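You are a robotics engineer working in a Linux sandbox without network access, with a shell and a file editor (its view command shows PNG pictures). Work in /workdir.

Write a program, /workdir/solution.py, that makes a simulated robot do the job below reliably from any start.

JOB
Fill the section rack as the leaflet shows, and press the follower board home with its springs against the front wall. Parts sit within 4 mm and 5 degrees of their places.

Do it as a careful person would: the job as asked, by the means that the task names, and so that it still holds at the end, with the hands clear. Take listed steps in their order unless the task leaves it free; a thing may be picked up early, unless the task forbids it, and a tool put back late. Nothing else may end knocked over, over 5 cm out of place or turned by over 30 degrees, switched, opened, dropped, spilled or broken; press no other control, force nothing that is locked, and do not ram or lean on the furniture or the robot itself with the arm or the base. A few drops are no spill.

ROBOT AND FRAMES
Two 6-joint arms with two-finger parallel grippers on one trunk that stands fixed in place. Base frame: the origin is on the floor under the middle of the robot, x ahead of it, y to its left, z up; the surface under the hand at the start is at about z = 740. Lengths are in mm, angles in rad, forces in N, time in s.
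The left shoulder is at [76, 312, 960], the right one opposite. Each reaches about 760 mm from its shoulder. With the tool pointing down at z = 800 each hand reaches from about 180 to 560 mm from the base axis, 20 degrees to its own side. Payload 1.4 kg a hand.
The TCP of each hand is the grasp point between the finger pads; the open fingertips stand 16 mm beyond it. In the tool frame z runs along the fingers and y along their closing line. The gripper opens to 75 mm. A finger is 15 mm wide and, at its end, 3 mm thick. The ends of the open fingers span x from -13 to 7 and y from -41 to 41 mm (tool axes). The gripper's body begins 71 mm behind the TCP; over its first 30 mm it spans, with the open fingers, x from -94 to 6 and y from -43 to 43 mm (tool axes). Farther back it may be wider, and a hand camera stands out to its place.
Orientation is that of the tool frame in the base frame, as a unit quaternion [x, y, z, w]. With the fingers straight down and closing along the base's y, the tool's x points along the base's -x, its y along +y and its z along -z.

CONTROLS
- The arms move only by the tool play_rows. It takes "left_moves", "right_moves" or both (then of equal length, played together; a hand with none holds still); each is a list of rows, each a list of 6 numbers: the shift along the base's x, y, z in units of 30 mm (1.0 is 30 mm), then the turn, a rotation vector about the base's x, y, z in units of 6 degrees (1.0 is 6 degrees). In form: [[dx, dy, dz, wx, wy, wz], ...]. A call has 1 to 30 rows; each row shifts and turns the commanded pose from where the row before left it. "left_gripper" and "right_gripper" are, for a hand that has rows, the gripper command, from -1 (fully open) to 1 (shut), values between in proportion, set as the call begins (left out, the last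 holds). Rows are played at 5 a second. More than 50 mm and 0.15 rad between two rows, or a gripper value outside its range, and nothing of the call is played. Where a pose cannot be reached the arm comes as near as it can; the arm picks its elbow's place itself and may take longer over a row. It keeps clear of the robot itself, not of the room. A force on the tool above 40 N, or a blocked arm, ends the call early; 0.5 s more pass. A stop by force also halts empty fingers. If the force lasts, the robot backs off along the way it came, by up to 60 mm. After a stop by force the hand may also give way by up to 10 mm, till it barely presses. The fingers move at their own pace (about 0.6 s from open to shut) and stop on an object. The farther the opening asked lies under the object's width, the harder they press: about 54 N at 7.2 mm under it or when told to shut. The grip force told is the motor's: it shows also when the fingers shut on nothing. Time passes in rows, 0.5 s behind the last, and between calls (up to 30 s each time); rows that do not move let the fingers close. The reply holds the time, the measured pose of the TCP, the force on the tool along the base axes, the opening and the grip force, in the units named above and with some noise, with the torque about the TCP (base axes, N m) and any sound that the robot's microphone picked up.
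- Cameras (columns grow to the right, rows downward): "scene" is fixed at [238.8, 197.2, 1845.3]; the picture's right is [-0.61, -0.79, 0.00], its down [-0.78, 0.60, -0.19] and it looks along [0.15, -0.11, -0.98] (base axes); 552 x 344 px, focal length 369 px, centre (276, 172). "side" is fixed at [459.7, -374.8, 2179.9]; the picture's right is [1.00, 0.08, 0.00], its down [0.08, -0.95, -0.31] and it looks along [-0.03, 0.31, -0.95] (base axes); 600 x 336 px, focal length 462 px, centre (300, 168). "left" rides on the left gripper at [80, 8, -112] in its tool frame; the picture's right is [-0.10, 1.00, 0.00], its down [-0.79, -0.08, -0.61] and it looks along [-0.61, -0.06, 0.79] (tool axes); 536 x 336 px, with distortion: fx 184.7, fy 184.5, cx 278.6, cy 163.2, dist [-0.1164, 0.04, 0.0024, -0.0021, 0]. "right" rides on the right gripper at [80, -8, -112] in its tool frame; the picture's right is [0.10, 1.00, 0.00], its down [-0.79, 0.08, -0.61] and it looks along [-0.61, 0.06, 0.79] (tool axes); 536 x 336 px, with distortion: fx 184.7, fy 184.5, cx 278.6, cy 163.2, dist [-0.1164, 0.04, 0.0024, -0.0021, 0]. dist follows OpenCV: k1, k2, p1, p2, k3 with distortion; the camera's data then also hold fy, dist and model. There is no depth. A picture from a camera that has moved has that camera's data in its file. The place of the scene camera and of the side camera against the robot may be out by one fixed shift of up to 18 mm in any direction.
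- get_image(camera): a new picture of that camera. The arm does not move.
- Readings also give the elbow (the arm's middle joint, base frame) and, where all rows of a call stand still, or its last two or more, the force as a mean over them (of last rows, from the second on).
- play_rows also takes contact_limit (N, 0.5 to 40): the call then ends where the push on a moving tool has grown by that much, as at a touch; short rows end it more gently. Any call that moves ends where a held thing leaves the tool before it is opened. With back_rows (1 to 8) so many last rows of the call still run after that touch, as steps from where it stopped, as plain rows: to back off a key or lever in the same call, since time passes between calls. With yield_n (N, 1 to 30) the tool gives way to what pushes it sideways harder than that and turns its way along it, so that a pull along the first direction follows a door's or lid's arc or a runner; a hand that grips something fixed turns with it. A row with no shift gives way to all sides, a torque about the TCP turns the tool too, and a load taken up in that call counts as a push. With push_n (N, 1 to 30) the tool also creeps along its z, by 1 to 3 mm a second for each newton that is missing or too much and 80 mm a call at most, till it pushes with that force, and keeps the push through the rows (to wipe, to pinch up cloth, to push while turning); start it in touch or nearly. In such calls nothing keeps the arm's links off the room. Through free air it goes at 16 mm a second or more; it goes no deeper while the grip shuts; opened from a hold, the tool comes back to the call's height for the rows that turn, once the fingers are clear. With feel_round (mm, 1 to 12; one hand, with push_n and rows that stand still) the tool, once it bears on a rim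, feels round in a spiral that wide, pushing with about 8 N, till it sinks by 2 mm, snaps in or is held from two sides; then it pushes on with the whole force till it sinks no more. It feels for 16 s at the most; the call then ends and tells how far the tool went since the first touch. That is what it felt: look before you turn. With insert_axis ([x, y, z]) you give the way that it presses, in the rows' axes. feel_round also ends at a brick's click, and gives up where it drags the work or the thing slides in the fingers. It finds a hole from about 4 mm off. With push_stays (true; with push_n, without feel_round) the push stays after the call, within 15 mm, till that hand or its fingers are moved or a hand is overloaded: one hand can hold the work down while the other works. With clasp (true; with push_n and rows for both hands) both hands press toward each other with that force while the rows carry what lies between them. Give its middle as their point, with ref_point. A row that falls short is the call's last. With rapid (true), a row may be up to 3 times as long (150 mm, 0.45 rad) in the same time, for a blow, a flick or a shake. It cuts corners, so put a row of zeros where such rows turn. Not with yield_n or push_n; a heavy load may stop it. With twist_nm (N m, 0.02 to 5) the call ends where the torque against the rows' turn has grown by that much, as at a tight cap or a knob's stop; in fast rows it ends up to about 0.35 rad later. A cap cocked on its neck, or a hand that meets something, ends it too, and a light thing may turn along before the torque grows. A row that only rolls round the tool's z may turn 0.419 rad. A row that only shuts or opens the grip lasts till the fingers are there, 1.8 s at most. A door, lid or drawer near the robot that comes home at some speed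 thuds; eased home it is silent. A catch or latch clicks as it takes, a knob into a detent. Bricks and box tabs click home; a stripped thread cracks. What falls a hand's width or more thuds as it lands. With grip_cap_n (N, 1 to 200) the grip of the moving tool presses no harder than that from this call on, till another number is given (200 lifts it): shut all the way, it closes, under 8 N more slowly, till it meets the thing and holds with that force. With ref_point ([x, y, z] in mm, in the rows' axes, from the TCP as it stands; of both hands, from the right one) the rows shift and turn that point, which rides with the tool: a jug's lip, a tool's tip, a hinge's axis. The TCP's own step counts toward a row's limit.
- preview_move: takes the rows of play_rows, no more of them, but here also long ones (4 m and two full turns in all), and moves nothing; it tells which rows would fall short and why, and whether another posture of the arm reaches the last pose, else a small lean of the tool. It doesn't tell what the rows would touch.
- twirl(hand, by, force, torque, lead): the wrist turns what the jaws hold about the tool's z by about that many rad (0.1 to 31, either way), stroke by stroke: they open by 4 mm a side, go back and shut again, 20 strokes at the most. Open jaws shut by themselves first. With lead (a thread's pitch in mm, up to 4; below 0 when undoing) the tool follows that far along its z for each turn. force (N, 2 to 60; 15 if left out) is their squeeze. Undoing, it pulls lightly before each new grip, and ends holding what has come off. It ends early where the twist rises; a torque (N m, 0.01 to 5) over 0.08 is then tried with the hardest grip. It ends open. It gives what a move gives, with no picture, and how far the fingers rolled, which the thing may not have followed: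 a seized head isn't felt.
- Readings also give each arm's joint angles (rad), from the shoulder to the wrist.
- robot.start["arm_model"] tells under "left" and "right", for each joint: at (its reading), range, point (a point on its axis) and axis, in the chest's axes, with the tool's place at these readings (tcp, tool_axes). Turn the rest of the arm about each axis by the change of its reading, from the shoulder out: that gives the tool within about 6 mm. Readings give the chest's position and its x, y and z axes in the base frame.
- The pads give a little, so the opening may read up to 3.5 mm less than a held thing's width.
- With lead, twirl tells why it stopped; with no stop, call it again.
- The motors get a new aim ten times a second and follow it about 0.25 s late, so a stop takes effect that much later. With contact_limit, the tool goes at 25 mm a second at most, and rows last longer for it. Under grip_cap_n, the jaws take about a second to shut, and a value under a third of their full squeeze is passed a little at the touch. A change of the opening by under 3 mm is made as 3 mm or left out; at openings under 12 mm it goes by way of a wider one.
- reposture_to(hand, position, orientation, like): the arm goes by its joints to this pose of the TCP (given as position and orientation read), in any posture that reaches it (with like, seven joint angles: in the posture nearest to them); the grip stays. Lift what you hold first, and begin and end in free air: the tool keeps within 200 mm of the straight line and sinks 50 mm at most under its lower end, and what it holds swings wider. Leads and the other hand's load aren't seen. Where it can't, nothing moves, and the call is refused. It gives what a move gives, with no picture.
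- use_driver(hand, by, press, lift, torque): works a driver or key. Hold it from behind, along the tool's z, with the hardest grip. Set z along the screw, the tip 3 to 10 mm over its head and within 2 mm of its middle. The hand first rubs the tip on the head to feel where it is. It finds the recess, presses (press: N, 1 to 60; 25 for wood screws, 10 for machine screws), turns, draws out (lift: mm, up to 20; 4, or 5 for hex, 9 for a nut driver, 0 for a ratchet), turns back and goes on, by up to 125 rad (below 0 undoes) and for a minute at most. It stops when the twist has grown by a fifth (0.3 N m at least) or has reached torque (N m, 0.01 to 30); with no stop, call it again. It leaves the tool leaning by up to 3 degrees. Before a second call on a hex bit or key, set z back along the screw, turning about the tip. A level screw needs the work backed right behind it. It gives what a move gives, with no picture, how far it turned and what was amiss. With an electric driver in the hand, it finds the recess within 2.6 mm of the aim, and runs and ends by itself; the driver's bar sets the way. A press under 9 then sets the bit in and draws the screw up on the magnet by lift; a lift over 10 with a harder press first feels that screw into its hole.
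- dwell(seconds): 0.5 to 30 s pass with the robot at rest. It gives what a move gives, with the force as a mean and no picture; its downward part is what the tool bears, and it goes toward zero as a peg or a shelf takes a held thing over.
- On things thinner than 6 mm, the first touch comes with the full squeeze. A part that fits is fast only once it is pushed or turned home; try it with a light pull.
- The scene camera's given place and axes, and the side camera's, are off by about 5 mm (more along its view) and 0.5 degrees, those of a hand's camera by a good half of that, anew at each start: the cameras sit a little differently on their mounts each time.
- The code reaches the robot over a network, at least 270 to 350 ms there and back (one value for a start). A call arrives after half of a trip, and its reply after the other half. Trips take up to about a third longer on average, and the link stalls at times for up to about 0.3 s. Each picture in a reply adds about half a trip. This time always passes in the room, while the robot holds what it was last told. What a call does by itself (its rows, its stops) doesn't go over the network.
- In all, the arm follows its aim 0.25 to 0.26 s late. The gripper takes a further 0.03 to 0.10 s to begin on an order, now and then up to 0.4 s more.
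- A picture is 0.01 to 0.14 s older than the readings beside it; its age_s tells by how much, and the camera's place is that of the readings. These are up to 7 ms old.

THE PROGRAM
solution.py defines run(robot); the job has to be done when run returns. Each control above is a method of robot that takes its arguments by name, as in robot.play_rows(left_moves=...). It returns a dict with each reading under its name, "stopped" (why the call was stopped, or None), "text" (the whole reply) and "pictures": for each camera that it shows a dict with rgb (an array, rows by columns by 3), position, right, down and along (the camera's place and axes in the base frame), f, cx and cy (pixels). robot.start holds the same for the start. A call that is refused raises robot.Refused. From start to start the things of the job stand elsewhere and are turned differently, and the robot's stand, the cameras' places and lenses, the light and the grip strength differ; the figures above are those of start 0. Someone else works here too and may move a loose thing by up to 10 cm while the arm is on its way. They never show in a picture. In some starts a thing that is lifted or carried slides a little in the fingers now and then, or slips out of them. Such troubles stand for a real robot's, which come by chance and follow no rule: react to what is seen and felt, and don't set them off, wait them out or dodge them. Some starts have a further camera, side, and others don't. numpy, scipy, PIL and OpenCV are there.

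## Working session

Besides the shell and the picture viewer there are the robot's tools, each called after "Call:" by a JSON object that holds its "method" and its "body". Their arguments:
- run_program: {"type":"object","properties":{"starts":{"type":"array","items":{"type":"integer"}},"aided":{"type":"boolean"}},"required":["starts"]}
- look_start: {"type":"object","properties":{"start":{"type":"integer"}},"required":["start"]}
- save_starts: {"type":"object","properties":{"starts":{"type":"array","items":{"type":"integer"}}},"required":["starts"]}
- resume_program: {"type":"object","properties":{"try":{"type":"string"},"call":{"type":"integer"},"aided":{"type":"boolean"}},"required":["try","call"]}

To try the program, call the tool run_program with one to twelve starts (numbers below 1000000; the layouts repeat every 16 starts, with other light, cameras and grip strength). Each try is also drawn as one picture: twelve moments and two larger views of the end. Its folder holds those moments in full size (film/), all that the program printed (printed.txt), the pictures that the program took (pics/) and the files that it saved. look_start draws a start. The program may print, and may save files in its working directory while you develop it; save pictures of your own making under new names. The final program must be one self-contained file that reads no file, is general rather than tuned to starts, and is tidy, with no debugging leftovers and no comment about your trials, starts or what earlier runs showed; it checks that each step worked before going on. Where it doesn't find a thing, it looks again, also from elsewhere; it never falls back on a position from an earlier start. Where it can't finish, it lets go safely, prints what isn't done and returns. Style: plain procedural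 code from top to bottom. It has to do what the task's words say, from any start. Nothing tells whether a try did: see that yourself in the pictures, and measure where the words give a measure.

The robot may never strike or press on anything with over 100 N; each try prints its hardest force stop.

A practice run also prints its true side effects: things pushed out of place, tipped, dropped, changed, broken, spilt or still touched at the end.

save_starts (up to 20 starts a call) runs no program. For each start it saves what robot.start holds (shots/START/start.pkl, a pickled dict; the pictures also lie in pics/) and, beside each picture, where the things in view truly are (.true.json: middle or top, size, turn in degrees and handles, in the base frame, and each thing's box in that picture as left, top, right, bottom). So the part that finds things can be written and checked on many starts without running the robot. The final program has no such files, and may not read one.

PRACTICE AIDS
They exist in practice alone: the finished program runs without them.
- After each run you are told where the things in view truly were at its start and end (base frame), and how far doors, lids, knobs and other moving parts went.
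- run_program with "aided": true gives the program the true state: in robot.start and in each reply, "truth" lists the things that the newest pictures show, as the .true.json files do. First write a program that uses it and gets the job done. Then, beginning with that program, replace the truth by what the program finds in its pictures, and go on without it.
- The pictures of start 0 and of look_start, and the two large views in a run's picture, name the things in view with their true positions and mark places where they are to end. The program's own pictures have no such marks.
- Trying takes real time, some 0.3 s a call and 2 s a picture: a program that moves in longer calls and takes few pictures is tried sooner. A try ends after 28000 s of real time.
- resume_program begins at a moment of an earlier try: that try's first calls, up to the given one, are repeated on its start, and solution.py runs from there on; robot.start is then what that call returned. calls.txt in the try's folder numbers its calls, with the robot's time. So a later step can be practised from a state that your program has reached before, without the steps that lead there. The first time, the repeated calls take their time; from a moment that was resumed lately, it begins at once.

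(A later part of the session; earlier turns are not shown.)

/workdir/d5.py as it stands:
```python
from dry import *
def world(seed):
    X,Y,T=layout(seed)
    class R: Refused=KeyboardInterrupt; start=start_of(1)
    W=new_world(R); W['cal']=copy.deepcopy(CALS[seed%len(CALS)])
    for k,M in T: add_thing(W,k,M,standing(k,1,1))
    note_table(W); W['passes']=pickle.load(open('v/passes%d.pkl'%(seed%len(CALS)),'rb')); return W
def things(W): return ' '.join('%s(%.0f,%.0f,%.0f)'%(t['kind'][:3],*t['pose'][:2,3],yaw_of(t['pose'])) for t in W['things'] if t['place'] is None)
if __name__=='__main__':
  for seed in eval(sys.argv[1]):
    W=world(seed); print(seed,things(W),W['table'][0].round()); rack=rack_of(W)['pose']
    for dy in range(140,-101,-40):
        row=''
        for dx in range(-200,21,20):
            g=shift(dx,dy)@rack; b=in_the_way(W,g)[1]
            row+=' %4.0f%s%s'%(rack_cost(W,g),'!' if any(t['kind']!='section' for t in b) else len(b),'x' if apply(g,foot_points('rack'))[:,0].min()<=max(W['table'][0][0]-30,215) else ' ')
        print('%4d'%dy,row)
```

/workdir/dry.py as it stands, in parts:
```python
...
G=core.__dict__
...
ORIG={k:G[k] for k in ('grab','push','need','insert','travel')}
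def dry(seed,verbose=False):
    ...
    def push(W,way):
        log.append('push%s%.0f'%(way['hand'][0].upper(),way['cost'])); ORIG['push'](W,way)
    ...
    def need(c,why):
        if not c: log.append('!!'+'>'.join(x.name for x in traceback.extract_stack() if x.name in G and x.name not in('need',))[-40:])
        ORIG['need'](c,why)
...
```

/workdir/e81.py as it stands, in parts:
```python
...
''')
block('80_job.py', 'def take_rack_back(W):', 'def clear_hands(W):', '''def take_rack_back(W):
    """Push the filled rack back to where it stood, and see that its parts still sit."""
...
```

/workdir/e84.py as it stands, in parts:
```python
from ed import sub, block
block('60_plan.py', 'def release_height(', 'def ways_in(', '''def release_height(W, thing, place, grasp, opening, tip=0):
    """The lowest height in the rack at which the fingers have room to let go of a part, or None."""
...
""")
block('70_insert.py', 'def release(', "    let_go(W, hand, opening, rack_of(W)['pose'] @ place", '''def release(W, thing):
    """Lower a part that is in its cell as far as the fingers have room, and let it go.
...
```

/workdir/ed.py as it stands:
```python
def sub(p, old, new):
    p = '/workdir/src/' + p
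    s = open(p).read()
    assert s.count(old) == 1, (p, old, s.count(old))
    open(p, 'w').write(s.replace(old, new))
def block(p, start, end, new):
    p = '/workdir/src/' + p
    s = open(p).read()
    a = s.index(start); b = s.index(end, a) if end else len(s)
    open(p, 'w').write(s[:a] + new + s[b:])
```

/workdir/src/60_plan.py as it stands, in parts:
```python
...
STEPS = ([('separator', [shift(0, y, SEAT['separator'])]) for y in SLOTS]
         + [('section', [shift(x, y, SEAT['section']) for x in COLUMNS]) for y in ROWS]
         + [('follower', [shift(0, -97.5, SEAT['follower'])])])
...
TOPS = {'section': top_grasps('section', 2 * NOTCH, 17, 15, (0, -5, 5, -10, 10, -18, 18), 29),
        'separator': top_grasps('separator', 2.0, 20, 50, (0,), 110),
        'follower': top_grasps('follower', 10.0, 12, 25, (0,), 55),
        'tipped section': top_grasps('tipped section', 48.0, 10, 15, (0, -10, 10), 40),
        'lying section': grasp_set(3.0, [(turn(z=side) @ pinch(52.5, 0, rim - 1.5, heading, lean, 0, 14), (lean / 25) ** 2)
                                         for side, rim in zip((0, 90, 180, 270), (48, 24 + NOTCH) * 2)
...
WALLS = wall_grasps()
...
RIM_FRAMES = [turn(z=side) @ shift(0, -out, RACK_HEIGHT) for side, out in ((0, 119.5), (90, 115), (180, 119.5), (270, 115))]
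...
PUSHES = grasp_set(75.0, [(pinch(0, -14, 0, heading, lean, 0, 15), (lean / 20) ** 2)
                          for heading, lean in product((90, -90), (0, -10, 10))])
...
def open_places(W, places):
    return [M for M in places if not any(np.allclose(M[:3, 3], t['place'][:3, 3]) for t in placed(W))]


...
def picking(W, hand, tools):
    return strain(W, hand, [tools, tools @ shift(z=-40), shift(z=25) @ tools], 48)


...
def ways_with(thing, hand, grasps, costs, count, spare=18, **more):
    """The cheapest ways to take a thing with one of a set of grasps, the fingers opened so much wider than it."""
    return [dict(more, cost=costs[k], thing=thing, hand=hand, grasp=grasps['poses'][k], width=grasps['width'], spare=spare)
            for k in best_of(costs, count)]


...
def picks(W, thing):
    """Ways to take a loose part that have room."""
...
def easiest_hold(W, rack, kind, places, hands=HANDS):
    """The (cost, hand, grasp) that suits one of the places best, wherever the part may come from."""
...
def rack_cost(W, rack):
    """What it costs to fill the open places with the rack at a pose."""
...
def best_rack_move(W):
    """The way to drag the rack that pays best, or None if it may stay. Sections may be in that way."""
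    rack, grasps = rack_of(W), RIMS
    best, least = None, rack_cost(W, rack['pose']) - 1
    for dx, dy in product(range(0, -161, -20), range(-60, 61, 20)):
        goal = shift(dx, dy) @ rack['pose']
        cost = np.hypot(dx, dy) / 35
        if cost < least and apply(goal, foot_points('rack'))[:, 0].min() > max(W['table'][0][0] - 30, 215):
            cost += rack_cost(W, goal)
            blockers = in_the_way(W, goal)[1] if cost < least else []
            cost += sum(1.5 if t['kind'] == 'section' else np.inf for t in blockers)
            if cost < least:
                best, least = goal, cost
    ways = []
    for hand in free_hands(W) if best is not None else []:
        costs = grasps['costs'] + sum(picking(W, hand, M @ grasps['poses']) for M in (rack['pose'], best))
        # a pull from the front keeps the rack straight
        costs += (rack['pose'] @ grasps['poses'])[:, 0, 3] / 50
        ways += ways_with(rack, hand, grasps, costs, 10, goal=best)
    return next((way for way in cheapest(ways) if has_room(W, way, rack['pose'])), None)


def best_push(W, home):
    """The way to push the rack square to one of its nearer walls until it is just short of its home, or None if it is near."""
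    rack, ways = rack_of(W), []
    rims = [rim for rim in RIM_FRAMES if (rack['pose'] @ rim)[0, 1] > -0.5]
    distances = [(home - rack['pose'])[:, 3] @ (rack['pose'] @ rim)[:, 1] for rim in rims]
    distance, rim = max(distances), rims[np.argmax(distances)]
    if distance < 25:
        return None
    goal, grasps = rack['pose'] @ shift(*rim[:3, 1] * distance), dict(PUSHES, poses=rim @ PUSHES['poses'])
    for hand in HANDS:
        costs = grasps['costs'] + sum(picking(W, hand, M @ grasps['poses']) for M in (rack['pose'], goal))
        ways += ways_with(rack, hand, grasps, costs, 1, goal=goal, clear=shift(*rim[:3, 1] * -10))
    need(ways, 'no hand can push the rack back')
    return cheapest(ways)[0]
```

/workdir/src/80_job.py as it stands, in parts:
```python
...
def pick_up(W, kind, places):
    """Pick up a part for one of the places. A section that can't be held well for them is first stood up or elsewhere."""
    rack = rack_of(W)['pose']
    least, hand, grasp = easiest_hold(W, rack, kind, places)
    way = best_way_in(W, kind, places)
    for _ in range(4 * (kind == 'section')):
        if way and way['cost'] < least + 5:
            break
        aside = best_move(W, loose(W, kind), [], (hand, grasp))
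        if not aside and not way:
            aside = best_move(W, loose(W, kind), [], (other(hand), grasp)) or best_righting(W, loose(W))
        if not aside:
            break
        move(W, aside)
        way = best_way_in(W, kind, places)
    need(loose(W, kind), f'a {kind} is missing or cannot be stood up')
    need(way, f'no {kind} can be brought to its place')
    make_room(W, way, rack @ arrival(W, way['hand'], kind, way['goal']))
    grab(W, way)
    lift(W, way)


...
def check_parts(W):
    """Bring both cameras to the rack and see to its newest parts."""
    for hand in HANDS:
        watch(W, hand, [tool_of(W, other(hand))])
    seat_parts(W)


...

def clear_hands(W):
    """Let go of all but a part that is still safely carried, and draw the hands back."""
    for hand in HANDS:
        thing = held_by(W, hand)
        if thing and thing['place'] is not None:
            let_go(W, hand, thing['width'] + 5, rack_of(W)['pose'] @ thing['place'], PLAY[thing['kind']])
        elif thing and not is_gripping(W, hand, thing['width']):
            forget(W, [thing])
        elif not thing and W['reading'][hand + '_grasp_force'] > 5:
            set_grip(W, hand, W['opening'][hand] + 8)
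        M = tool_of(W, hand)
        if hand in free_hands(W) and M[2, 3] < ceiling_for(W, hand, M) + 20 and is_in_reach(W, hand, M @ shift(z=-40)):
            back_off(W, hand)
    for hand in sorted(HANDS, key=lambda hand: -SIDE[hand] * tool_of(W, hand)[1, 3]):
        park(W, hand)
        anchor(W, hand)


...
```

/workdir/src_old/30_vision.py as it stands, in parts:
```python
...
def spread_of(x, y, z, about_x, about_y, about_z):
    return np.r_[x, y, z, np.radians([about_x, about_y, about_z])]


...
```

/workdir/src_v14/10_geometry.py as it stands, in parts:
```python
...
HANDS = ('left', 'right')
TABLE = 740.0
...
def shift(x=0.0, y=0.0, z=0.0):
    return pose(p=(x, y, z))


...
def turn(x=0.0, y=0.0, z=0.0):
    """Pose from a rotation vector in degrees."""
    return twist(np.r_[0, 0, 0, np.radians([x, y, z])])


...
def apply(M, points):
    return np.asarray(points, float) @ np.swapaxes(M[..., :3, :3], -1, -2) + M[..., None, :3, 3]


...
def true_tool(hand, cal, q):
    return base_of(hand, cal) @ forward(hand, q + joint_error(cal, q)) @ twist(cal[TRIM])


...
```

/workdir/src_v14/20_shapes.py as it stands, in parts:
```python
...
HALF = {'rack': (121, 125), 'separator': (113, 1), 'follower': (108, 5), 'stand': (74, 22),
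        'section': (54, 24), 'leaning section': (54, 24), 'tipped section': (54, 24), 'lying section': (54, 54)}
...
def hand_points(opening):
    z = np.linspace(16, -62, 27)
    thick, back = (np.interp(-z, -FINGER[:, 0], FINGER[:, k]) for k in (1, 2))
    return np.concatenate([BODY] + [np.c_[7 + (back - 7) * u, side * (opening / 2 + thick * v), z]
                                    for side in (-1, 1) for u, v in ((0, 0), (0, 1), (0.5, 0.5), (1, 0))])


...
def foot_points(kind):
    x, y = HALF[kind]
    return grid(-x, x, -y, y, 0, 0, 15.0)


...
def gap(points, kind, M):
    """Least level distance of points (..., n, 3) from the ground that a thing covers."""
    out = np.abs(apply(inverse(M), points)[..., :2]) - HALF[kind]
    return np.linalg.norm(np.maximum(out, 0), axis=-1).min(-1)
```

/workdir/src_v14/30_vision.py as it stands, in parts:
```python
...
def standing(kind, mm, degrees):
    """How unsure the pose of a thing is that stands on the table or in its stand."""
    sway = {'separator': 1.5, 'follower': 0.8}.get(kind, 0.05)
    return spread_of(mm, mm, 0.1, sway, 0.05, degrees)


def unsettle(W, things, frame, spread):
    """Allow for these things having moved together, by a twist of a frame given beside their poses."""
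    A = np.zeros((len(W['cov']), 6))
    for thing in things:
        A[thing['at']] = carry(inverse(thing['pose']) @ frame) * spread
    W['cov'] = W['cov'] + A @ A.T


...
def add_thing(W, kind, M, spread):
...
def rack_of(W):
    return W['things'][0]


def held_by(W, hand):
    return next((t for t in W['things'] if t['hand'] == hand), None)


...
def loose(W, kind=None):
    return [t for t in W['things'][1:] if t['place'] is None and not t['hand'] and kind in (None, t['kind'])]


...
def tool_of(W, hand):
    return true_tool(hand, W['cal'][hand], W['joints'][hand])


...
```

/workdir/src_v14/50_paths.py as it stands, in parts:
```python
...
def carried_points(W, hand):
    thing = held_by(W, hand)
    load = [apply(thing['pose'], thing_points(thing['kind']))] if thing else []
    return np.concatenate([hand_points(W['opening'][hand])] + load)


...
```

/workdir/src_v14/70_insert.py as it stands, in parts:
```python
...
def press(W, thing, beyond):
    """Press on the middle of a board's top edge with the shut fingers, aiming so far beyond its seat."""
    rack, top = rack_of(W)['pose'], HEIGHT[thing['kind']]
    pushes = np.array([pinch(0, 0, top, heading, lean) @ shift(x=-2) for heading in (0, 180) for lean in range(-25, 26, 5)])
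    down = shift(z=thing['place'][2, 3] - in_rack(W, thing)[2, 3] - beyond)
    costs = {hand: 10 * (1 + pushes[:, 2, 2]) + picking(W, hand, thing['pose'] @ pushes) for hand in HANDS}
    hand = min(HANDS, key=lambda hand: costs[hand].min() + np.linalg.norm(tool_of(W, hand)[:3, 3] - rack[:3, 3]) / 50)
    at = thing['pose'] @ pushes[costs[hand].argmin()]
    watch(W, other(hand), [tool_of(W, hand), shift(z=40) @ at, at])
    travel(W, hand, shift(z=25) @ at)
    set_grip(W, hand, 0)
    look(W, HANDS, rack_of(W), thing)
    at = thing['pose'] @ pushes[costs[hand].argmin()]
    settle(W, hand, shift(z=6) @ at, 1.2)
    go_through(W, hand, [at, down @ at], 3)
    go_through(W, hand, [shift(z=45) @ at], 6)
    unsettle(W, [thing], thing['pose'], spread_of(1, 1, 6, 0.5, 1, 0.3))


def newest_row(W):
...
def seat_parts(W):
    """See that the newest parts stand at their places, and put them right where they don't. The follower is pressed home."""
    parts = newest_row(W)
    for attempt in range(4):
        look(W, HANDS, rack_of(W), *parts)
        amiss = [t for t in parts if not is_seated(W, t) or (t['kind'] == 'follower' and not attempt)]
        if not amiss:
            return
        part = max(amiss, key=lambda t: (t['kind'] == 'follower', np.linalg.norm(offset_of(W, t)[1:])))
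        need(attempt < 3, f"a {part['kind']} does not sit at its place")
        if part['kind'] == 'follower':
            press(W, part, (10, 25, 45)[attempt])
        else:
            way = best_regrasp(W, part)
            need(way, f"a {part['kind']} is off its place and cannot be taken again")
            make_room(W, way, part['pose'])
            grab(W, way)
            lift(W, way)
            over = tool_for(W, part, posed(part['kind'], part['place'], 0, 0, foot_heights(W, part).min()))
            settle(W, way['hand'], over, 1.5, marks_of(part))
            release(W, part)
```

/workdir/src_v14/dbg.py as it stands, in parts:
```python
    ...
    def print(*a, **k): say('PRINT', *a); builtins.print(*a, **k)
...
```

View /workdir/v/a.png

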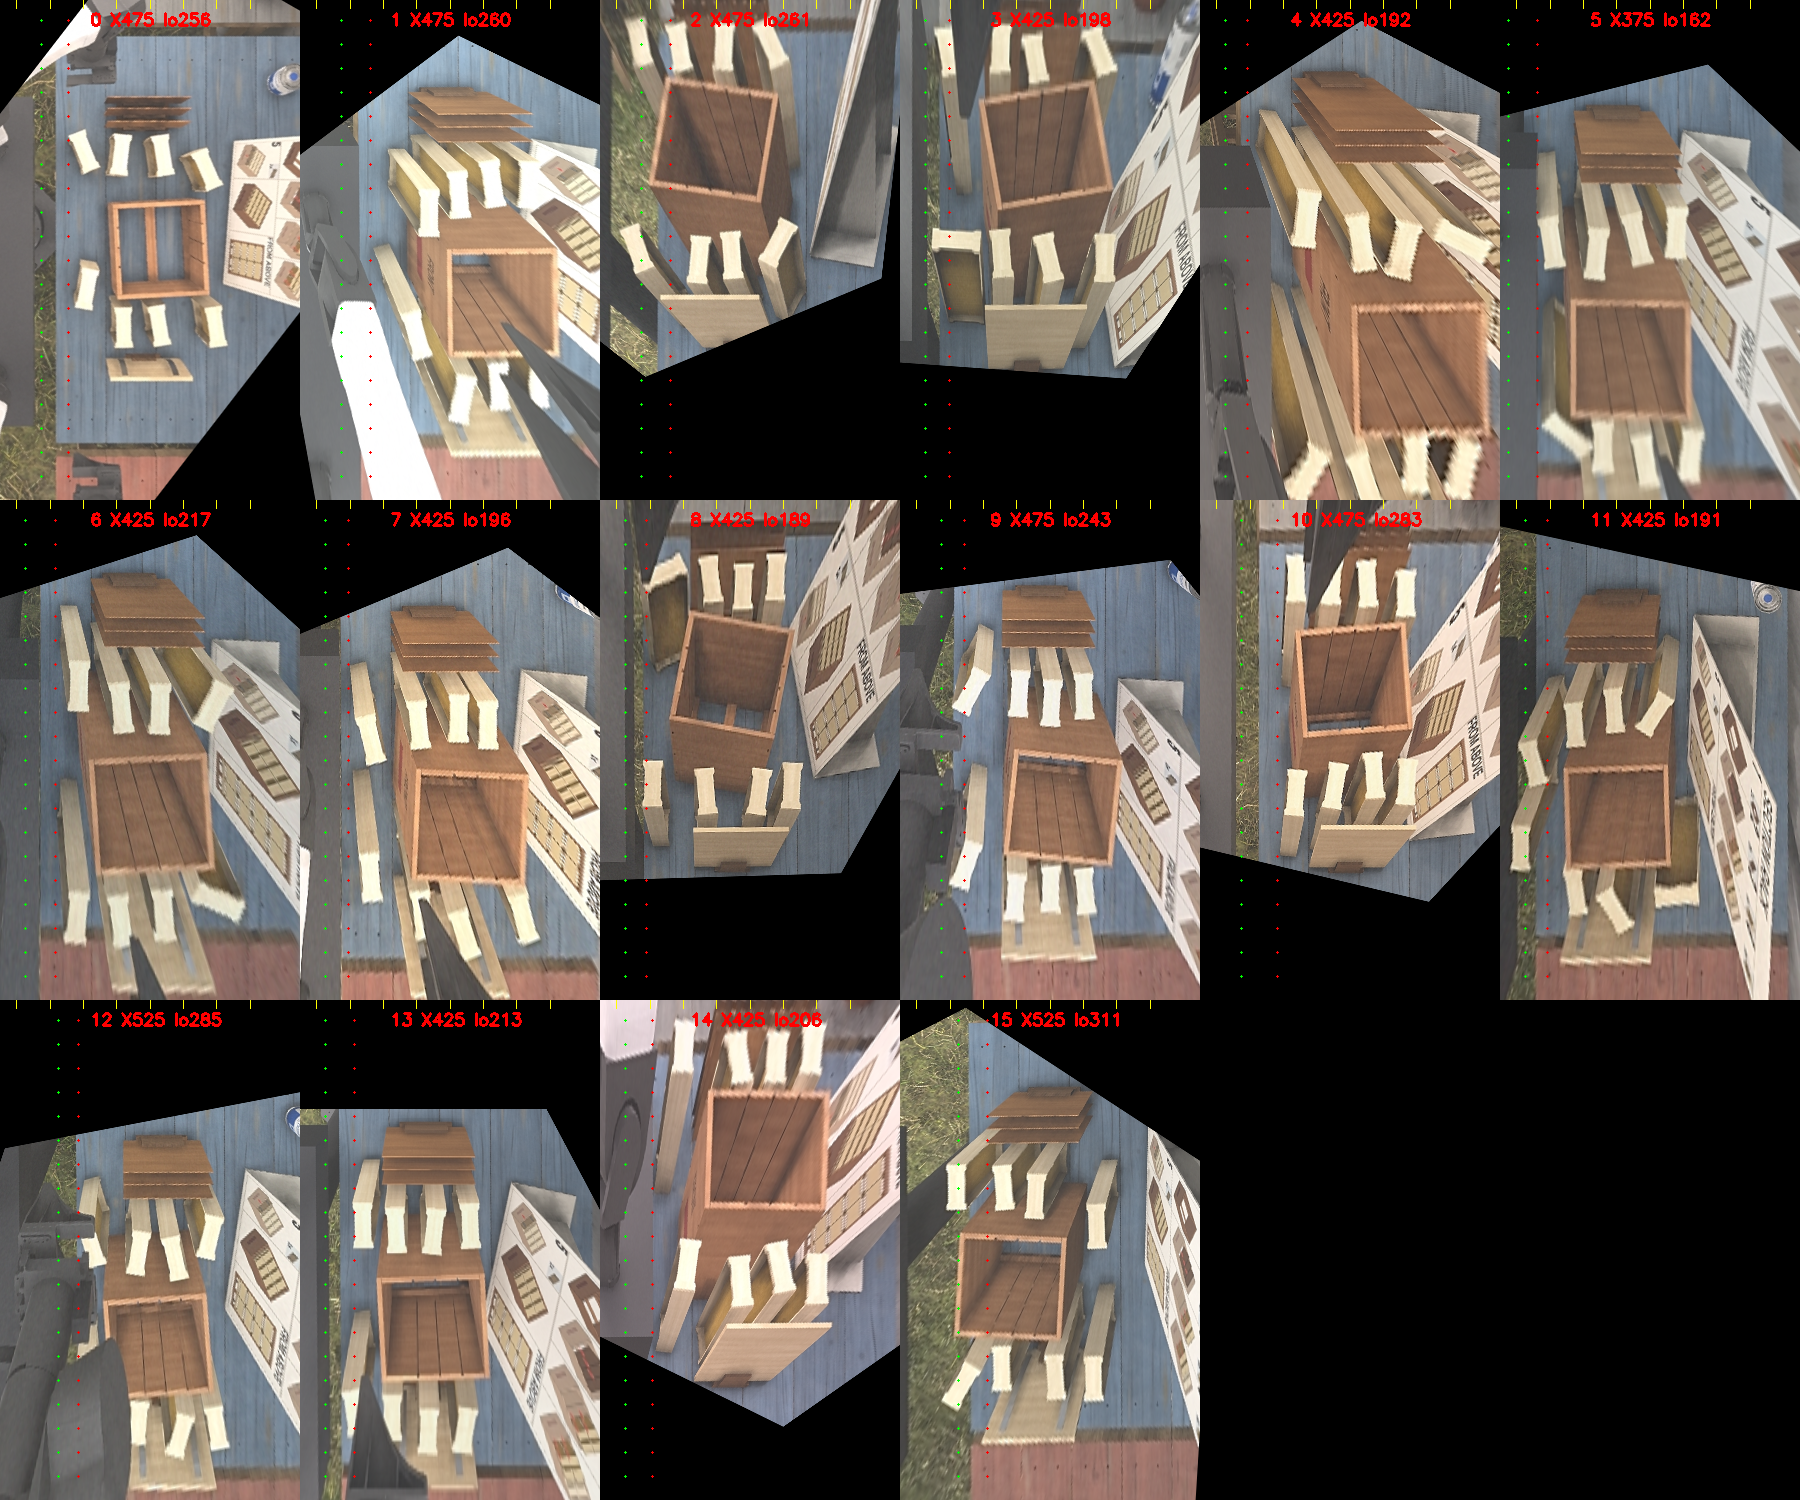

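```bash
cd /workdir; python3 - <<'E'
from ed import *
sub('60_plan.py','''    for dx, dy in product(range(0, -161, -20), range(-60, 61, 20)):
        goal = shift(dx, dy) @ rack['pose']
        cost = np.hypot(dx, dy) / 35
        if cost < least and apply(goal, foot_points('rack'))[:, 0].min() > max(W['table'][0][0] - 30, 215):
            cost += rack_cost(W, goal)
''','''    for dx, dy in sorted(product(range(40, -201, -20), range(-140, 141, 20)), key=np.linalg.norm):
        goal = shift(dx, dy) @ rack['pose']
        # it stays well on the table, and leaves room in front of the robot
        overhang = W['table'][0][0] + HALF['rack'][1] - goal[0, 3]
        cost = np.hypot(dx, dy) / 35 + max(0, overhang - 30) / 15
        if cost < least and overhang < 60 and goal[0, 3] > 345 and apply(goal, foot_points('rack'))[:, 0].min() > 195:
            cost += rack_cost(W, goal)
''')
block('60_plan.py','def best_push',None,'''def best_push(W, home):
    """The way to push the rack toward its home, square to one of its nearer walls, or None. Sideways comes first."""
    rack, ways = rack_of(W), []
    for rim, hand, share in product(RIM_FRAMES, HANDS, (1, 0.75, 0.5)):
        inward = (rack['pose'] @ rim)[:, 1]
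        distance = share * (home - rack['pose'])[:, 3] @ inward
        goal, grasps = shift(*inward[:3] * distance) @ rack['pose'], dict(PUSHES, poses=rim @ PUSHES['poses'])
        room = min(gap(apply(goal, foot_points('rack')), *stand) for stand in W['stands'])
        if distance > 25 and inward[0] > -0.5 and room > 10:
            costs = grasps['costs'] + sum(picking(W, hand, M @ grasps['poses']) for M in (rack['pose'], goal))
            costs += 10 * abs(inward[0]) - 20 * share
            ways += ways_with(rack, hand, grasps, costs, 1, goal=goal, clear=shift(*rim[:3, 1] * -10))
    return min(ways, key=lambda way: way['cost'], default=None)
''')
block('80_job.py','''    rack = rack_of(W)
    for _ in range(5):''','def clear_hands','''    rack = rack_of(W)
    home = rack.get('home', rack['pose'])
    for _ in range(5):
        way = best_push(W, home)
        if way is None:
            break
        push(W, way)
        check_parts(W)
    need(np.linalg.norm((rack['pose'] - home)[:2, 3]) < 45, 'the rack does not go back to its place')


''')
sub('70_insert.py',"(t['kind'] == 'follower' and not attempt)]","(t['kind'] == 'follower' and 'pressed' not in t)]")
sub('70_insert.py',"    unsettle(W, [thing], thing['pose'], spread_of(1, 1, 6, 0.5, 1, 0.3))\n","    unsettle(W, [thing], thing['pose'], spread_of(1, 1, 6, 0.5, 1, 0.3))\n    thing['pressed'] = True\n")
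E
sed -n 140,200p src/30_vision.py; cat > d7.py <<'E'
from d5 import *
for seed in eval(sys.argv[1]):
    r=dry(seed); W=r['W']; print(r['text']); print('   ',things(W),W['table'])
    for t in loose(W,'section'): print('   picks',[(w['hand'],round(w['cost'],1)) for w in picks(W,t)][:12], [(h,round(picking(W,h,t['pose']@TOPS['section']['poses']).min(),1)) for h in HANDS])
    for k,P in STEPS:
        for p in open_places(W,P): print('   place',k,(rack_of(W)['pose']@p)[:2,3].round(),[round(easiest_hold(W,rack_of(W)['pose'],k,[p],[h])[0],1) for h in HANDS])
E
python3 d7.py "[4001,4012,4025]" > v/t.txt & python3 d7.py "[7,3022,3026,2015]"; wait; cat v/t.txt
```

```text
        thing['at'] = slice(54 + 6 * number, 60 + 6 * number)


def rack_of(W):
    return W['things'][0]


def held_by(W, hand):
    return next((t for t in W['things'] if t['hand'] == hand), None)


def free_hands(W):
    return [hand for hand in HANDS if not held_by(W, hand)]


def placed(W):
    return [t for t in W['things'] if t['place'] is not None and not t['hand']]


def loose(W, kind=None):
    return [t for t in W['things'][1:] if t['place'] is None and not t['hand'] and kind in (None, t['kind'])]


def moved_to(W, thing, M, spread):
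    """Note that a standing thing is now at about M. The rack takes its parts along."""
    things = [thing] + placed(W) * (thing['kind'] == 'rack')
    motion = twist(untwist(M @ inverse(thing['pose'])))
    for t in things:
        t['pose'] = motion @ t['pose']
    unsettle(W, things, M, spread)


def tool_of(W, hand):
    return true_tool(hand, W['cal'][hand], W['joints'][hand])


def pose_of(W, thing):
    return tool_of(W, thing['hand']) @ thing['pose'] if thing['hand'] else thing['pose']


def eye_of(W, view):
    hand = view['hand']
    cal = W['cal'][hand]
    return true_tool(hand, cal, view['joints'][hand]) @ W['mount'][hand] @ twist(cal[MOUNT])


def tool_slopes(hand, cal, q):
    """The tool's twist in its own frame per unit of each calibration value."""
    moved = inverse(true_tool(hand, cal, q)) @ np.array([true_tool(hand, cal + d, q) for d in np.eye(len(cal)) * 1e-5])
    return np.c_[moved[:, :3, 3], moved[:, 2, 1], moved[:, 0, 2], moved[:, 1, 0]].T / 1e-5


def slopes_in(M, points, pull):
    """Change of pull . point per twist of the frame M, for points that ride in it."""
    local = pull @ M[:3, :3]
    return np.c_[local, np.cross(apply(inverse(M), points), local)]


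def edge_points(W, view, things, dx):
    """The edge points of things that a view should show, with the estimate moved by dx."""
    hand = view['hand']
7 (525,150) rack 508,160,-97 OK | secL0 racL8 sepL0* sepL0* sepL0* secL0* secL0* secL0* secL0* secL1* secL1* secR3* secL6 secL0* folR2* pushL-19 pushL-10 | off 0  46s
    rac(508,160,-97) (array([ 290.41, -374.6 ]), array([598.21, 700.  ]))
3022 (525,100) rack 505,111,173 FAIL no section can be brought to its place | secR0 secR1 secR2 racL8 sepL2* sepL1* sepL0* secR0* secR1* secR0* secL3* secL0* secL2* secL4 secL0* !!fill_rack>fetch>pick_up | off 172  72s
    rac(405,-29,173) fol(525,-260,180) sec(666,-28,-115) (array([ 330.33, -424.6 ]), array([594.69, 650.  ]))
   picks [] [('left', np.float64(inf)), ('right', np.float64(inf))]
   place section [466.  30.] [np.float64(1.0), np.float64(7.6)]
   place follower [416.  68.] [np.float64(0.3), np.float64(4.3)]
3026 (375,-50) rack 377,-72,-179 FAIL no section can be brought to its place | racL5 sepL2* sepL1* sepL0* secR0* secR0* secR0* secR1* secL0* secL1* secL4 secL3* !!fill_rack>fetch>pick_up | off 40  17s
    rac(377,-32,-179) fol(375,-410,180) sec(191,-160,-82) (array([ 160.28, -574.6 ]), array([467.37, 500.  ]))
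   picks [] [('left', np.float64(inf)), ('right', np.float64(inf))]
   place section [431.  35.] [np.float64(0.6), np.float64(3.0)]
   place follower [376.  66.] [np.float64(0.2), np.float64(1.7)]
2015 (525,0) rack 497,-22,101 OK | secL1 secL2 secL2 racR8 sepL0* sepL0* sepL0* secL0* secL0* secL0* secR2* secL3* secR2 secL1* secR3 secL0* secR7 secL2* folR17 folL12* pushL-18 pushR-10 | off 0  72s
    rac(497,-22,101) (array([ 320.57, -524.6 ]), array([586.67, 550.  ]))
4001 (525,50) rack 483,47,-74 OK | racL7 sepL1* sepL0* sepL0* secL0* secL2* secL0* secR1* secR0* secR1* secL4* secL5 secR0* folR0* pushL-10 | off 9  22s
    rac(481,56,-74) (array([ 301.65, -474.6 ]), array([573.19, 600.  ]))
4012 (525,0) rack 546,6,119 FAIL a pose is out of the right arm's reach | secL0 secR1 racR9 sepL0* sepL1* sepL1* secL0* secR0* secL0* secR0* secL1* secR3* secL4 secL1* secR21 !!ick_up>move>set_down>back_off>go_through | off 141  80s
    rac(406,-14,119) fol(525,-360,180) sec(351,146,-150) (array([ 315.68, -524.6 ]), array([636.15, 550.  ]))
   picks [('left', np.float64(0.0)), ('left', np.float64(0.0)), ('left', np.float64(0.0)), ('left', np.float64(0.2)), ('left', np.float64(0.2)), ('left', np.float64(0.2)), ('left', np.float64(0.2)), ('left', np.float64(0.2)), ('left', np.float64(3.0)), ('left', np.float64(3.0)), ('left', np.float64(3.2)), ('left', np.float64(6.0))] [('left', np.float64(0.0)), ('right', np.float64(0.0))]
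   place section [490. -30.] [np.float64(7.0), np.float64(11.0)]
   place follower [491.  33.] [np.float64(1.8), np.float64(inf)]
4025 (475,100) rack 464,107,158 FAIL no section can be brought to its place | sepL0* sepL0* sepL0* secL0* secL1* secL0* secL1* secL1* secL1* secR1 secL0* !!fill_rack>fetch>pick_up | off 0  17s
    rac(464,107,158) fol(475,-260,180) sec(640,-32,-121) (array([ 257.88, -424.6 ]), array([553.86, 650.  ]))
   picks [] [('left', np.float64(inf)), ('right', np.float64(inf))]
   place section [539. 148.] [np.float64(1.4), np.float64(inf)]
   place follower [500. 198.] [np.float64(0.5), np.float64(inf)]
```

```bash
cd /workdir; cat > d8.py <<'E'
from d5 import *
import dry as D
orig=D.ORIG['travel']
def travel(W,hand,M,*a):
    f=G['follow']; 
    def g(W,hand,path,learn=False):
        P=apply(true_tool(hand,W['cal'][hand],np.array(path)),carried_points(W,hand)); r=np.minimum(np.maximum(P[...,0]-170,P[...,2]-910),P[...,0]-110)
        if r.min()<-20:
            k,j=np.unravel_index(r.argmin(),r.shape)
            builtins.print('  ',hand,bool(held_by(W,hand)),[x.name for x in traceback.extract_stack()][-6:-3],'step',k,'of',len(path),'pt',P[k,j].round(),'load' if j>=len(hand_points(10)) else 'hand','ends',r[0].min().round(),r[-1].min().round(),'\n       from',np.degrees(W['joints'][hand]).round(),tool_of(W,hand)[:3,3].round(),'at',np.degrees(path[k]).round(),'to',np.degrees(path[-1]).round(),M[:3,3].round())
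        f(W,hand,path,learn)
    G['follow']=g
    try: orig(W,hand,M,*a)
    finally: G['follow']=f
D.ORIG['travel']=travel
for seed in eval(sys.argv[1]): print(dry(seed)['text'])
E
python3 d8.py "[4037,4045,4022,4028]" > v/t.txt & python3 d8.py "[27,4014,4031,4047]"; wait; cat v/t.txt
```

```text
   right False ['grab', 'grab', 'travel'] step 6 of 25 pt [  84. -232. 1074.] hand ends 26.0 -6.0 
       from [ 22. -34. 122.  56.  66. -29.] [ 246. -173. 1027.] at [ 19. -29. 128.  57.  73.  10.] to [ 10. -18. 142.  60.  90.  96.] [ 212. -229.  884.]
27 (375,0) rack 411,6,-94 OK | racR6 sepL1* sepL0* sepL0* secL0* secR1* secR0* secL1* secR0* secL0* secR4* secL4 secL0* folR0* pushL-10 | off 4 body-19@11 14s
4014 (375,150) rack 383,134,-179 FAIL no section can be brought to its place | secR1 secR1 secR2 secR4 racL5 sepL1* sepL0* sepL0* secR0* secR0* secL0* secL1* secL0* secL4 secL2* secR8 secL0* !!fill_rack>fetch>pick_up | off 141 load-16@4 42s
4031 (375,100) rack 399,96,-153 OK | secR1 racL6 sepL2* sepL0* sepL0* secR0* secR1* secL0* secL1* secL0* secL4 secL0* secR4 secL0* secR8 secL0* folR2* pushR-15 pushL-11 | off 0 load-13@14 load-14@15 26s
4047 (375,0) rack 416,-0,-174 OK | racL6 sepL1* sepL0* sepL0* secR0* secR0* secR0* secL2* secL0* secL1* secL3 secL1* secR16 secL4* folR1* pushR-10 | off 13 load-14@13 load-15@14 body-13@14 19s
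   right True ['move', 'set_down', 'travel'] step 22 of 37 pt [  66. -214. 1115.] hand ends 4.0 33.0 
       from [ 41.  -4. 134.  50.  81. -37.] [ 208. -172.  869.] at [ 28. -21. 118.  76.  88.  42.] to [ 18. -22. 122.  76.  94. 105.] [ 235. -211.  976.]
4037 (375,50) rack 378,25,132 OK | sepL0* sepL0* sepL0* secL0* secR0* secL0* secL1* secL4* secR4* secR4 secL0* secR7 secL4* folR18 folL17 folR10 folL5* | off 0 load-44@12 body-34@12 hands15@16 18s
   right True ['move', 'set_down', 'travel'] step 19 of 36 pt [  77. -192. 1131.] hand ends 14.0 43.0 
       from [ 13. -18. 146.  52.  83.  99.] [ 213. -203.  871.] at [ 28. -16. 114.  79.  86.  44.] to [ 52.   8.  97.  79.  91. -42.] [ 241. -116.  978.]
4045 (375,50) rack 379,38,123 OK | sepL0* sepL0* sepL0* secL0* secR0* secL0* secL1* secL4* secR4* secR5 secL0* secR3 secL2* folR18 folL18 folR10 folL5* | off 0 load-33@10 body-20@10 hands15@16 18s
   right False ['grab', 'grab', 'travel'] step 8 of 26 pt [  87. -302. 1080.] hand ends 27.0 -1.0 
       from [ -8. -32. 120.  79.  51. -70.] [ 234. -249. 1033.] at [ -2. -24. 129.  69.  67. -15.] to [  5. -14. 141.  56.  88.  55.] [ 210. -243.  885.]
   right True ['insert', 'insert', 'travel'] step 0 of 28 pt [ 145. -204.  885.] load ends -25.0 64.0 
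       from [  6. -13. 143.  52.  88.  56.] [ 208. -240.  871.] at [  6. -14. 141.  55.  88.  56.] to [37. 18. 82. 79. 92. 24.] [ 305. -101.  987.]
   left False ['grab', 'grab', 'travel'] step 15 of 40 pt [  77.  265. 1172.] hand ends 70.0 10.0 
       from [-17.  -1.  98.  70.  87. -12.] [ 325.  383. 1012.] at [ 35. -66. 152.  -4.  52. -16.] to [ 35. -33. 152.  -4.  52. -16.] [245.  55. 986.]
4022 (375,0) rack 337,-25,14 OK | sepL0* sepL0* sepL0* secL0* secL0* secR0* secR1* secR0* secL3* secR3* secL4 secR3* folR12 folL12 folR5* | off 0 body-20@10 load-25@10 load-14@11 14s
   right True ['move', 'set_down', 'travel'] step 0 of 21 pt [ 144. -198.  871.] load ends -26.0 -9.0 
       from [ 42.   7. 124.  55.  90.  -2.] [ 208. -163.  871.] at [ 42.   5. 123.  58.  90.  -2.] to [ 35.   4. 102.  80.  89.   6.] [ 232. -168.  977.]
   left True ['insert', 'insert', 'travel'] step 7 of 40 pt [ 148. -193.  888.] load ends -22.0 138.0 
       from [64. 51. 57. 64. 74. 97.] [ 213. -181.  871.] at [63. 51. 37. 83. 74. 97.] to [  43.   23.   80.   67.  109. -104.] [434.  92. 985.]
4028 (375,150) rack 366,126,33 OK | sepL0* sepL0* sepL0* secL0* secL0* secL0* secL0* secL1* secR1 secL0* secL4 secL0* secR12 secR1 secL1* folR13 folL13 folR5* | off 0 load-26@14 load-22@15 18s
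```

```bash
cd /workdir; python3 d7.py "[4014]"; grep -n "def find_rack" -A48 src/35_search.py | head -150
```

```text
4014 (375,150) rack 383,134,-179 FAIL no section can be brought to its place | secR1 secR1 secR2 secR4 racL5 sepL1* sepL0* sepL0* secR0* secR0* secL0* secL1* secL0* secL4 secL2* secR8 secL0* !!fill_rack>fetch>pick_up | off 141 load-16@4 45s
    rac(363,-6,-179) fol(375,-210,180) sec(171,-64,-95) (array([ 163.44, -374.6 ]), array([473.41, 700.  ]))
   picks [] [('left', np.float64(inf)), ('right', np.float64(inf))]
   place section [417.  60.] [np.float64(0.3), np.float64(3.0)]
   place follower [362.  91.] [np.float64(0.0), np.float64(2.0)]
125:def find_rack(W, views):
126-    """Find the rack with cameras that are still far off, and calibrate them on it."""
127-    seeds = []
128-    for view in views:
129-        for _, M in candidates(W, [view], 'rack', 2, 2.0):
130-            for angle in (0, 90):
131-                trial = fork(W)
132-                rack = add_thing(trial, 'rack', M @ turn(z=angle), standing('rack', 40, 5))
133-                seeds.append((update(trial, [view], [rack]), view, trial))
134-    _, first, trial = max(seeds, key=lambda seed: seed[0])
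135-    rack, shown = rack_of(trial), set()
136-    rest = [view for view in views if view is not first]
137-    rest.sort(key=lambda view: (view['hand'] != first['hand'], -len(edge_points(trial, view, [rack], 0 * trial['cov'][0])[0])))
138-    for view in rest:
139-        if update(trial, [view], [rack], 6 if view['hand'] in shown else 24) > 100:
140-            shown.add(view['hand'])
141-    if len(shown) < 2:
142-        return False
143-    # only the slots tell the rack's front from its back
144-    M = best_guess(dict(trial, things=[]), views, [('rack', rack['pose'] @ turn(z=angle)) for angle in (0, 180)])[1]
145-    put_at(trial, rack, M, standing('rack', 1, 0.3))
146-    W.update(trial)
147-    return True
148-
149-
150-def shown_in(W, views, things):
151-    """Take views one by one into the estimate, and tell which things any of them shows well."""
152-    shown = []
153-    for view in views:
154-        update(W, [view], things, 2)
155-        shown += [t for t in things if is_seen(t, 0.6) and t not in shown]
156-    return shown
157-
158-
159:def find_rack_again(W, views):
160-    """Look for the rack at its last place and then all over the table. It may have parts in it."""
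161-    rack = rack_of(W)
162-    for M in [rack['pose']] + [M for _, M in candidates(dict(W, things=[]), views, 'rack', 3, 1.5)]:
163-        trial = fork(W)
164-        M = M @ turn(z=90 * round(yaw_of(inverse(M) @ rack['pose']) / 90))
165-        moved_to(trial, rack_of(trial), M, standing('rack', 4, 2))
166-        dx, _, seen = fit(trial, views, [rack_of(trial)], np.zeros(len(W['cov'])), (10, 7, 5, 3, 2.5, 2))
167-        if seen[0][1] > 0.55:
168-            moved_to(W, rack, M @ twist(dx[rack['at']]), standing('rack', 2, 1))
169-            return True
170-    return False
171-
172-
173-def boxes_of(things):
174-    return [(SHAPES[t['kind']]['boxes'], t['pose']) for t in things]
175-
176-
177-def spring_sign(W, views, M):
178-    """How clearly the views show two dark springs on the -y face of a follower at M; below 0 on a plain face."""
179-    springs = apply(M, [(x, -13, z) for x in (-66, 66) for z in (55, 65, 75)])
180-    board = apply(M, [(x, -5.5, z) for x in (-25, 25) for z in (55, 65, 75)])
181-    ratios = []
182-    for view in views:
183-        eye = eye_of(W, view)
184-        if apply(inverse(M), [eye[:3, 3]])[0, 1] < -60:
185-            red, shown = [], True
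186-            for points in (springs, board):
187-                X = apply(inverse(eye), points)
188-                uv = project(view, X)[0].astype(np.float32)
189-                red.append(cv2.remap(view['image'], uv[None, :, 0], uv[None, :, 1], cv2.INTER_LINEAR)[0, :, 0])
190-                shown = shown & (X[:, 2] > 20) & is_free(view, uv) & ~is_hidden(points, eye[:3, 3], boxes_of(W['things']))
191-            ratios += list((red[0] / (red[1] + 1))[shown])
192-    return 0.8 - np.median(ratios) if len(ratios) > 3 else 0.0
193-
194-
195-def guesses_for(W, views, kind, M):
196-    """The (kind, pose) that a part may have whose top has been found; the top alone doesn't tell how it is turned."""
197-    if kind == 'follower':
198-        return [(kind, max(M, M @ turn(z=180), key=lambda N: spring_sign(W, views, N)))]
199-    return [('section', M), ('tipped section', M)]
200-
201-
202-def missing(W, kind):
203-    part = kind.split()[-1]
204-    return COUNT[part] - sum(t['kind'].endswith(part) for t in W['things'])
205-
206-
207-def parts_of(W, views, kind):
```

```bash
cd /workdir; cat > d9.py <<'E'
from d5 import *
W=world(1); W['things']=W['things'][:1]; rack_of(W)['pose']=shift(900,0,TABLE); t=add_thing(W,'section',np.eye(4),standing('section',1,1))
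def ch(c): return ' #' if c>99 else '%2d'%c
for xs in (range(185,241,10),range(600,721,15)):
  print(list(xs))
  for y in range(400,-401,-50):
    rows=[]
    for yaw in (-120,-105,-90,-75,-60,-30,0,30):
        r=''
        for x in xs:
            t['pose']=shift(x,y,TABLE)@turn(z=yaw)
            c=min((g['costs']+picking(W,h,t['pose']@g['poses'])).min() for h in HANDS for g in (TOPS['section'],WALLS))
            r+=ch(c) if apply(t['pose'],foot_points('section'))[:,0].min()>155 else ' .'
        rows.append(r)
    print('%4d'%y,'|'.join(rows))
E
python3 d9.py
```

```text
[185, 195, 205, 215, 225, 235]
 400  . . 2 0 0 0| . 3 3 1 0 0| 3 3 3 3 1 0| . 3 3 2 0 0| . . 2 0 0 0| . . . 0 0 0| . . . 0 0 0| . . . 0 0 0
 350  . . 2 0 0 0| . 3 3 1 0 0| 3 3 3 3 1 0| . 3 3 2 0 0| . . 3 1 0 0| . . . 0 0 0| . . . 0 0 0| . . . 0 0 0
 300  . . 2 0 0 0| . 3 3 2 0 0| 3 3 3 3 2 0| . 3 3 2 0 0| . . 3 1 0 0| . . . 0 0 0| . . . 0 0 0| . . . 0 0 0
 250  . . 3 1 0 0| . 3 3 2 0 0| 3 3 3 3 2 0| . 3 3 2 0 0| . . 3 1 0 0| . . . 0 0 0| . . . 0 0 0| . . . 0 0 0
 200  . . 3 1 0 0| . 3 3 2 0 0| 3 3 3 3 1 0| . 3 3 2 0 0| . . 2 0 0 0| . . . 0 0 0| . . . 0 0 0| . . . 0 0 0
 150  . . 2 1 0 0| . 3 3 2 0 0| 3 3 3 3 1 0| . 3 3 1 0 0| . . 2 0 0 0| . . . 0 0 0| . . . 0 0 0| . . . 0 0 0
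 100  . . 2 0 0 0| . 4 3 2 0 0| 3 3 3 3 1 0| . 3 3 1 0 0| . . 2 0 0 0| . . . 0 0 0| . . . 0 0 0| . . . 0 0 0
  50  . . 2 0 0 0| . 4 3 2 0 0| 3 3 4 3 1 0| . 3 3 1 0 0| . . 2 0 0 0| . . . 0 0 0| . . . 0 0 0| . . . 0 0 0
   0  . . 2 0 0 0| . 3 3 2 0 0| 3 3 3 3 1 0| . 4 3 1 0 0| . . 1 0 0 0| . . . 0 0 0| . . . 0 0 0| . . . 0 0 0
 -50  . . 2 0 0 0| . 3 3 2 0 0| 3 3 3 2 0 0| . 3 3 1 0 0| . . 1 0 0 0| . . . 0 0 0| . . . 0 0 0| . . . 0 0 0
-100  . . 2 0 0 0| . 3 3 2 0 0| 3 3 3 2 0 0| . 3 3 1 0 0| . . 1 0 0 0| . . . 0 0 0| . . . 0 0 0| . . . 0 0 0
-150  . . 2 0 0 0| . 3 3 2 0 0| 3 3 3 2 0 0| . 3 3 1 0 0| . . 2 0 0 0| . . . 0 0 0| . . . 0 0 0| . . . 0 0 0
-200  . . 2 0 0 0| . 3 3 2 0 0| 3 3 3 3 1 0| . 3 3 2 0 0| . . 2 0 0 0| . . . 0 0 0| . . . 0 0 0| . . . 0 0 0
-250  . . 2 0 0 0| . 3 3 2 0 0| 3 3 3 3 2 0| . 3 3 2 0 0| . . 2 0 0 0| . . . 0 0 0| . . . 0 0 0| . . . 0 0 0
-300  . . 2 0 0 0| . 3 3 2 0 0| 3 3 3 3 2 0| . 3 3 2 0 0| . . 2 0 0 0| . . . 0 0 0| . . . 0 0 0| . . . 0 0 0
-350  . . 2 0 0 0| . 3 3 2 0 0| 3 3 3 3 2 0| . 3 3 2 0 0| . . 2 0 0 0| . . . 0 0 0| . . . 0 0 0| . . . 0 0 0
-400  . . 2 0 0 0| . 3 3 2 0 0| 3 3 3 3 2 0| . 3 3 2 0 0| . . 2 0 0 0| . . . 0 0 0| . . . 0 0 0| . . . 0 0 0
[600, 615, 630, 645, 660, 675, 690, 705, 720]
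 400  1 2 3 3 3 3 3 3 3| 0 1 3 3 3 3 3 3 3| 3 3 3 3 3 3 3 3 3| 3 3 3 3 3 3 3 3 3| 1 2 3 3 3 3 3 3 3| 1 1 2 3 3 3 3 3 3| 1 1 1 2 2 9 # # #| 1 1 1 2 3 6 # # #
 350  1 2 3 3 3 3 3 3 3| 1 1 3 3 3 3 3 3 3| 3 3 3 3 3 3 3 3 3| 2 3 3 3 3 3 3 3 3| 0 1 2 3 3 3 3 3 3| 1 1 1 2 3 3 3 3 3| 1 1 1 1 2 4 # # #| 1 1 1 2 3 3 3 4 5
 300  1 2 3 3 3 3 3 3 3| 1 2 3 3 3 3 3 3 3| 3 3 3 3 3 3 3 3 3| 1 2 3 3 3 3 3 3 3| 0 1 3 3 3 3 3 3 3| 1 1 1 2 3 3 3 3 3| 1 1 1 1 2 3 # # #| 1 1 1 2 3 3 3 3 3
 250  0 1 2 3 3 3 3 3 3| 2 3 3 3 3 3 3 3 3| 3 3 3 3 3 3 3 3 3| 1 1 3 3 3 3 3 3 3| 1 2 2 3 3 3 3 3 3| 1 1 1 2 3 3 3 4 8| 1 1 1 1 2 4 # # #| 1 1 2 3 3 3 3 3 3
 200  1 2 3 3 3 3 3 3 3| 3 3 3 3 3 3 3 3 3| 3 3 3 3 3 3 3 3 3| 0 1 3 3 3 3 3 3 3| 1 2 3 3 3 3 3 3 3| 1 1 1 2 4 # # # #| 1 1 1 2 3 # # # #| 1 1 2 3 3 3 3 3 3
 150  3 3 3 3 3 3 3 3 3| 3 3 3 3 3 3 3 3 3| 3 3 3 3 3 3 3 3 3| 2 3 3 3 3 3 3 3 3| 1 2 3 3 3 3 3 3 3| 1 1 2 2 3 4 6 # #| 1 1 2 2 8 # # # #| 1 2 3 3 3 3 3 3 3
 100  3 3 3 3 3 3 3 3 3| 3 3 3 3 3 3 3 3 3| 3 3 3 3 3 3 3 3 3| 3 3 3 3 3 3 3 3 3| 2 3 3 3 3 3 3 3 3| 1 2 2 3 3 3 3 4 6| 1 2 3 4 # # # # #| 3 3 3 3 3 3 3 3 3
  50  3 3 3 3 3 3 3 3 3| 3 3 3 3 3 3 3 3 3| 3 3 3 3 3 3 3 3 3| 3 3 3 3 3 3 3 3 3| 3 3 3 3 3 3 3 3 3| 2 2 3 3 3 3 3 3 3| 2 3 3 3 5 # # # #| 3 3 3 3 3 3 3 3 3
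   0  3 3 3 3 3 3 3 3 3| 3 3 3 3 3 3 3 3 3| 3 3 3 3 3 3 3 3 3| 3 3 3 3 3 3 3 3 3| 3 3 3 3 3 3 3 3 3| 3 3 3 3 3 3 3 3 3| 3 3 3 3 4 # # # #| 2 3 3 3 3 3 3 3 3
 -50  2 3 3 3 3 3 3 3 3| 3 3 3 3 3 3 3 3 3| 3 3 3 3 3 3 3 3 3| 3 3 3 3 3 3 3 3 3| 3 3 3 3 3 3 3 3 3| 3 3 3 3 3 3 3 3 3| 2 3 3 3 8 # # # #| 1 2 3 3 3 3 3 3 4
-100  1 2 3 3 3 3 3 3 3| 2 3 3 3 3 3 3 3 3| 2 3 3 3 3 3 3 3 3| 3 3 3 3 3 3 3 3 3| 3 3 3 3 3 3 3 3 3| 2 3 3 3 3 3 3 3 3| 1 1 2 4 # # # # #| 1 1 2 3 3 3 4 5 #
-150  1 2 2 3 3 3 3 3 3| 1 2 2 3 3 3 3 3 3| 1 3 3 3 3 3 3 3 3| 3 3 3 3 3 3 3 3 3| 2 3 3 3 3 3 3 3 3| 1 2 2 3 3 3 3 3 3| 1 1 1 2 3 # # # #| 1 1 1 2 3 5 # # #
-200  1 1 2 3 3 3 3 3 3| 0 1 1 3 3 3 3 3 3| 1 3 3 3 3 3 3 3 3| 2 3 3 3 3 3 3 3 3| 0 1 3 3 3 3 3 3 3| 1 1 2 3 3 3 3 3 3| 1 1 1 1 2 3 # # #| 1 1 1 1 2 4 # # #
-250  1 1 2 3 3 3 3 3 3| 0 1 2 3 3 3 3 3 3| 1 3 3 3 3 3 3 3 3| 1 3 3 3 3 3 3 3 3| 0 0 1 2 3 3 3 3 3| 1 1 1 2 3 3 3 3 3| 0 1 1 1 2 2 7 # #| 1 1 1 1 2 3 3 3 4
-300  0 0 1 2 3 3 3 3 3| 0 1 3 3 3 3 3 3 3| 1 3 3 3 3 3 3 3 3| 0 1 3 3 3 3 3 3 3| 1 1 2 3 3 3 3 3 3| 0 1 1 1 2 3 3 3 3| 0 1 1 1 1 2 5 # #| 0 1 1 1 2 3 3 3 3
-350  0 0 1 2 3 3 3 3 3| 1 3 3 3 3 3 3 3 3| 1 3 3 3 3 3 3 3 3| 0 1 2 3 3 3 3 3 3| 1 1 2 3 3 3 3 3 3| 1 1 1 1 2 3 3 3 4| 0 1 1 1 2 2 7 # #| 1 1 1 2 3 3 3 3 3
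-400  0 1 3 3 3 3 3 3 3| 2 3 3 3 3 3 3 3 3| 1 3 3 3 3 3 3 3 3| 0 1 1 3 3 3 3 3 3| 1 1 2 3 3 3 3 3 3| 1 1 1 1 2 4 # # #| 1 1 1 1 2 3 # # #| 1 1 1 2 3 3 3 3 3
```

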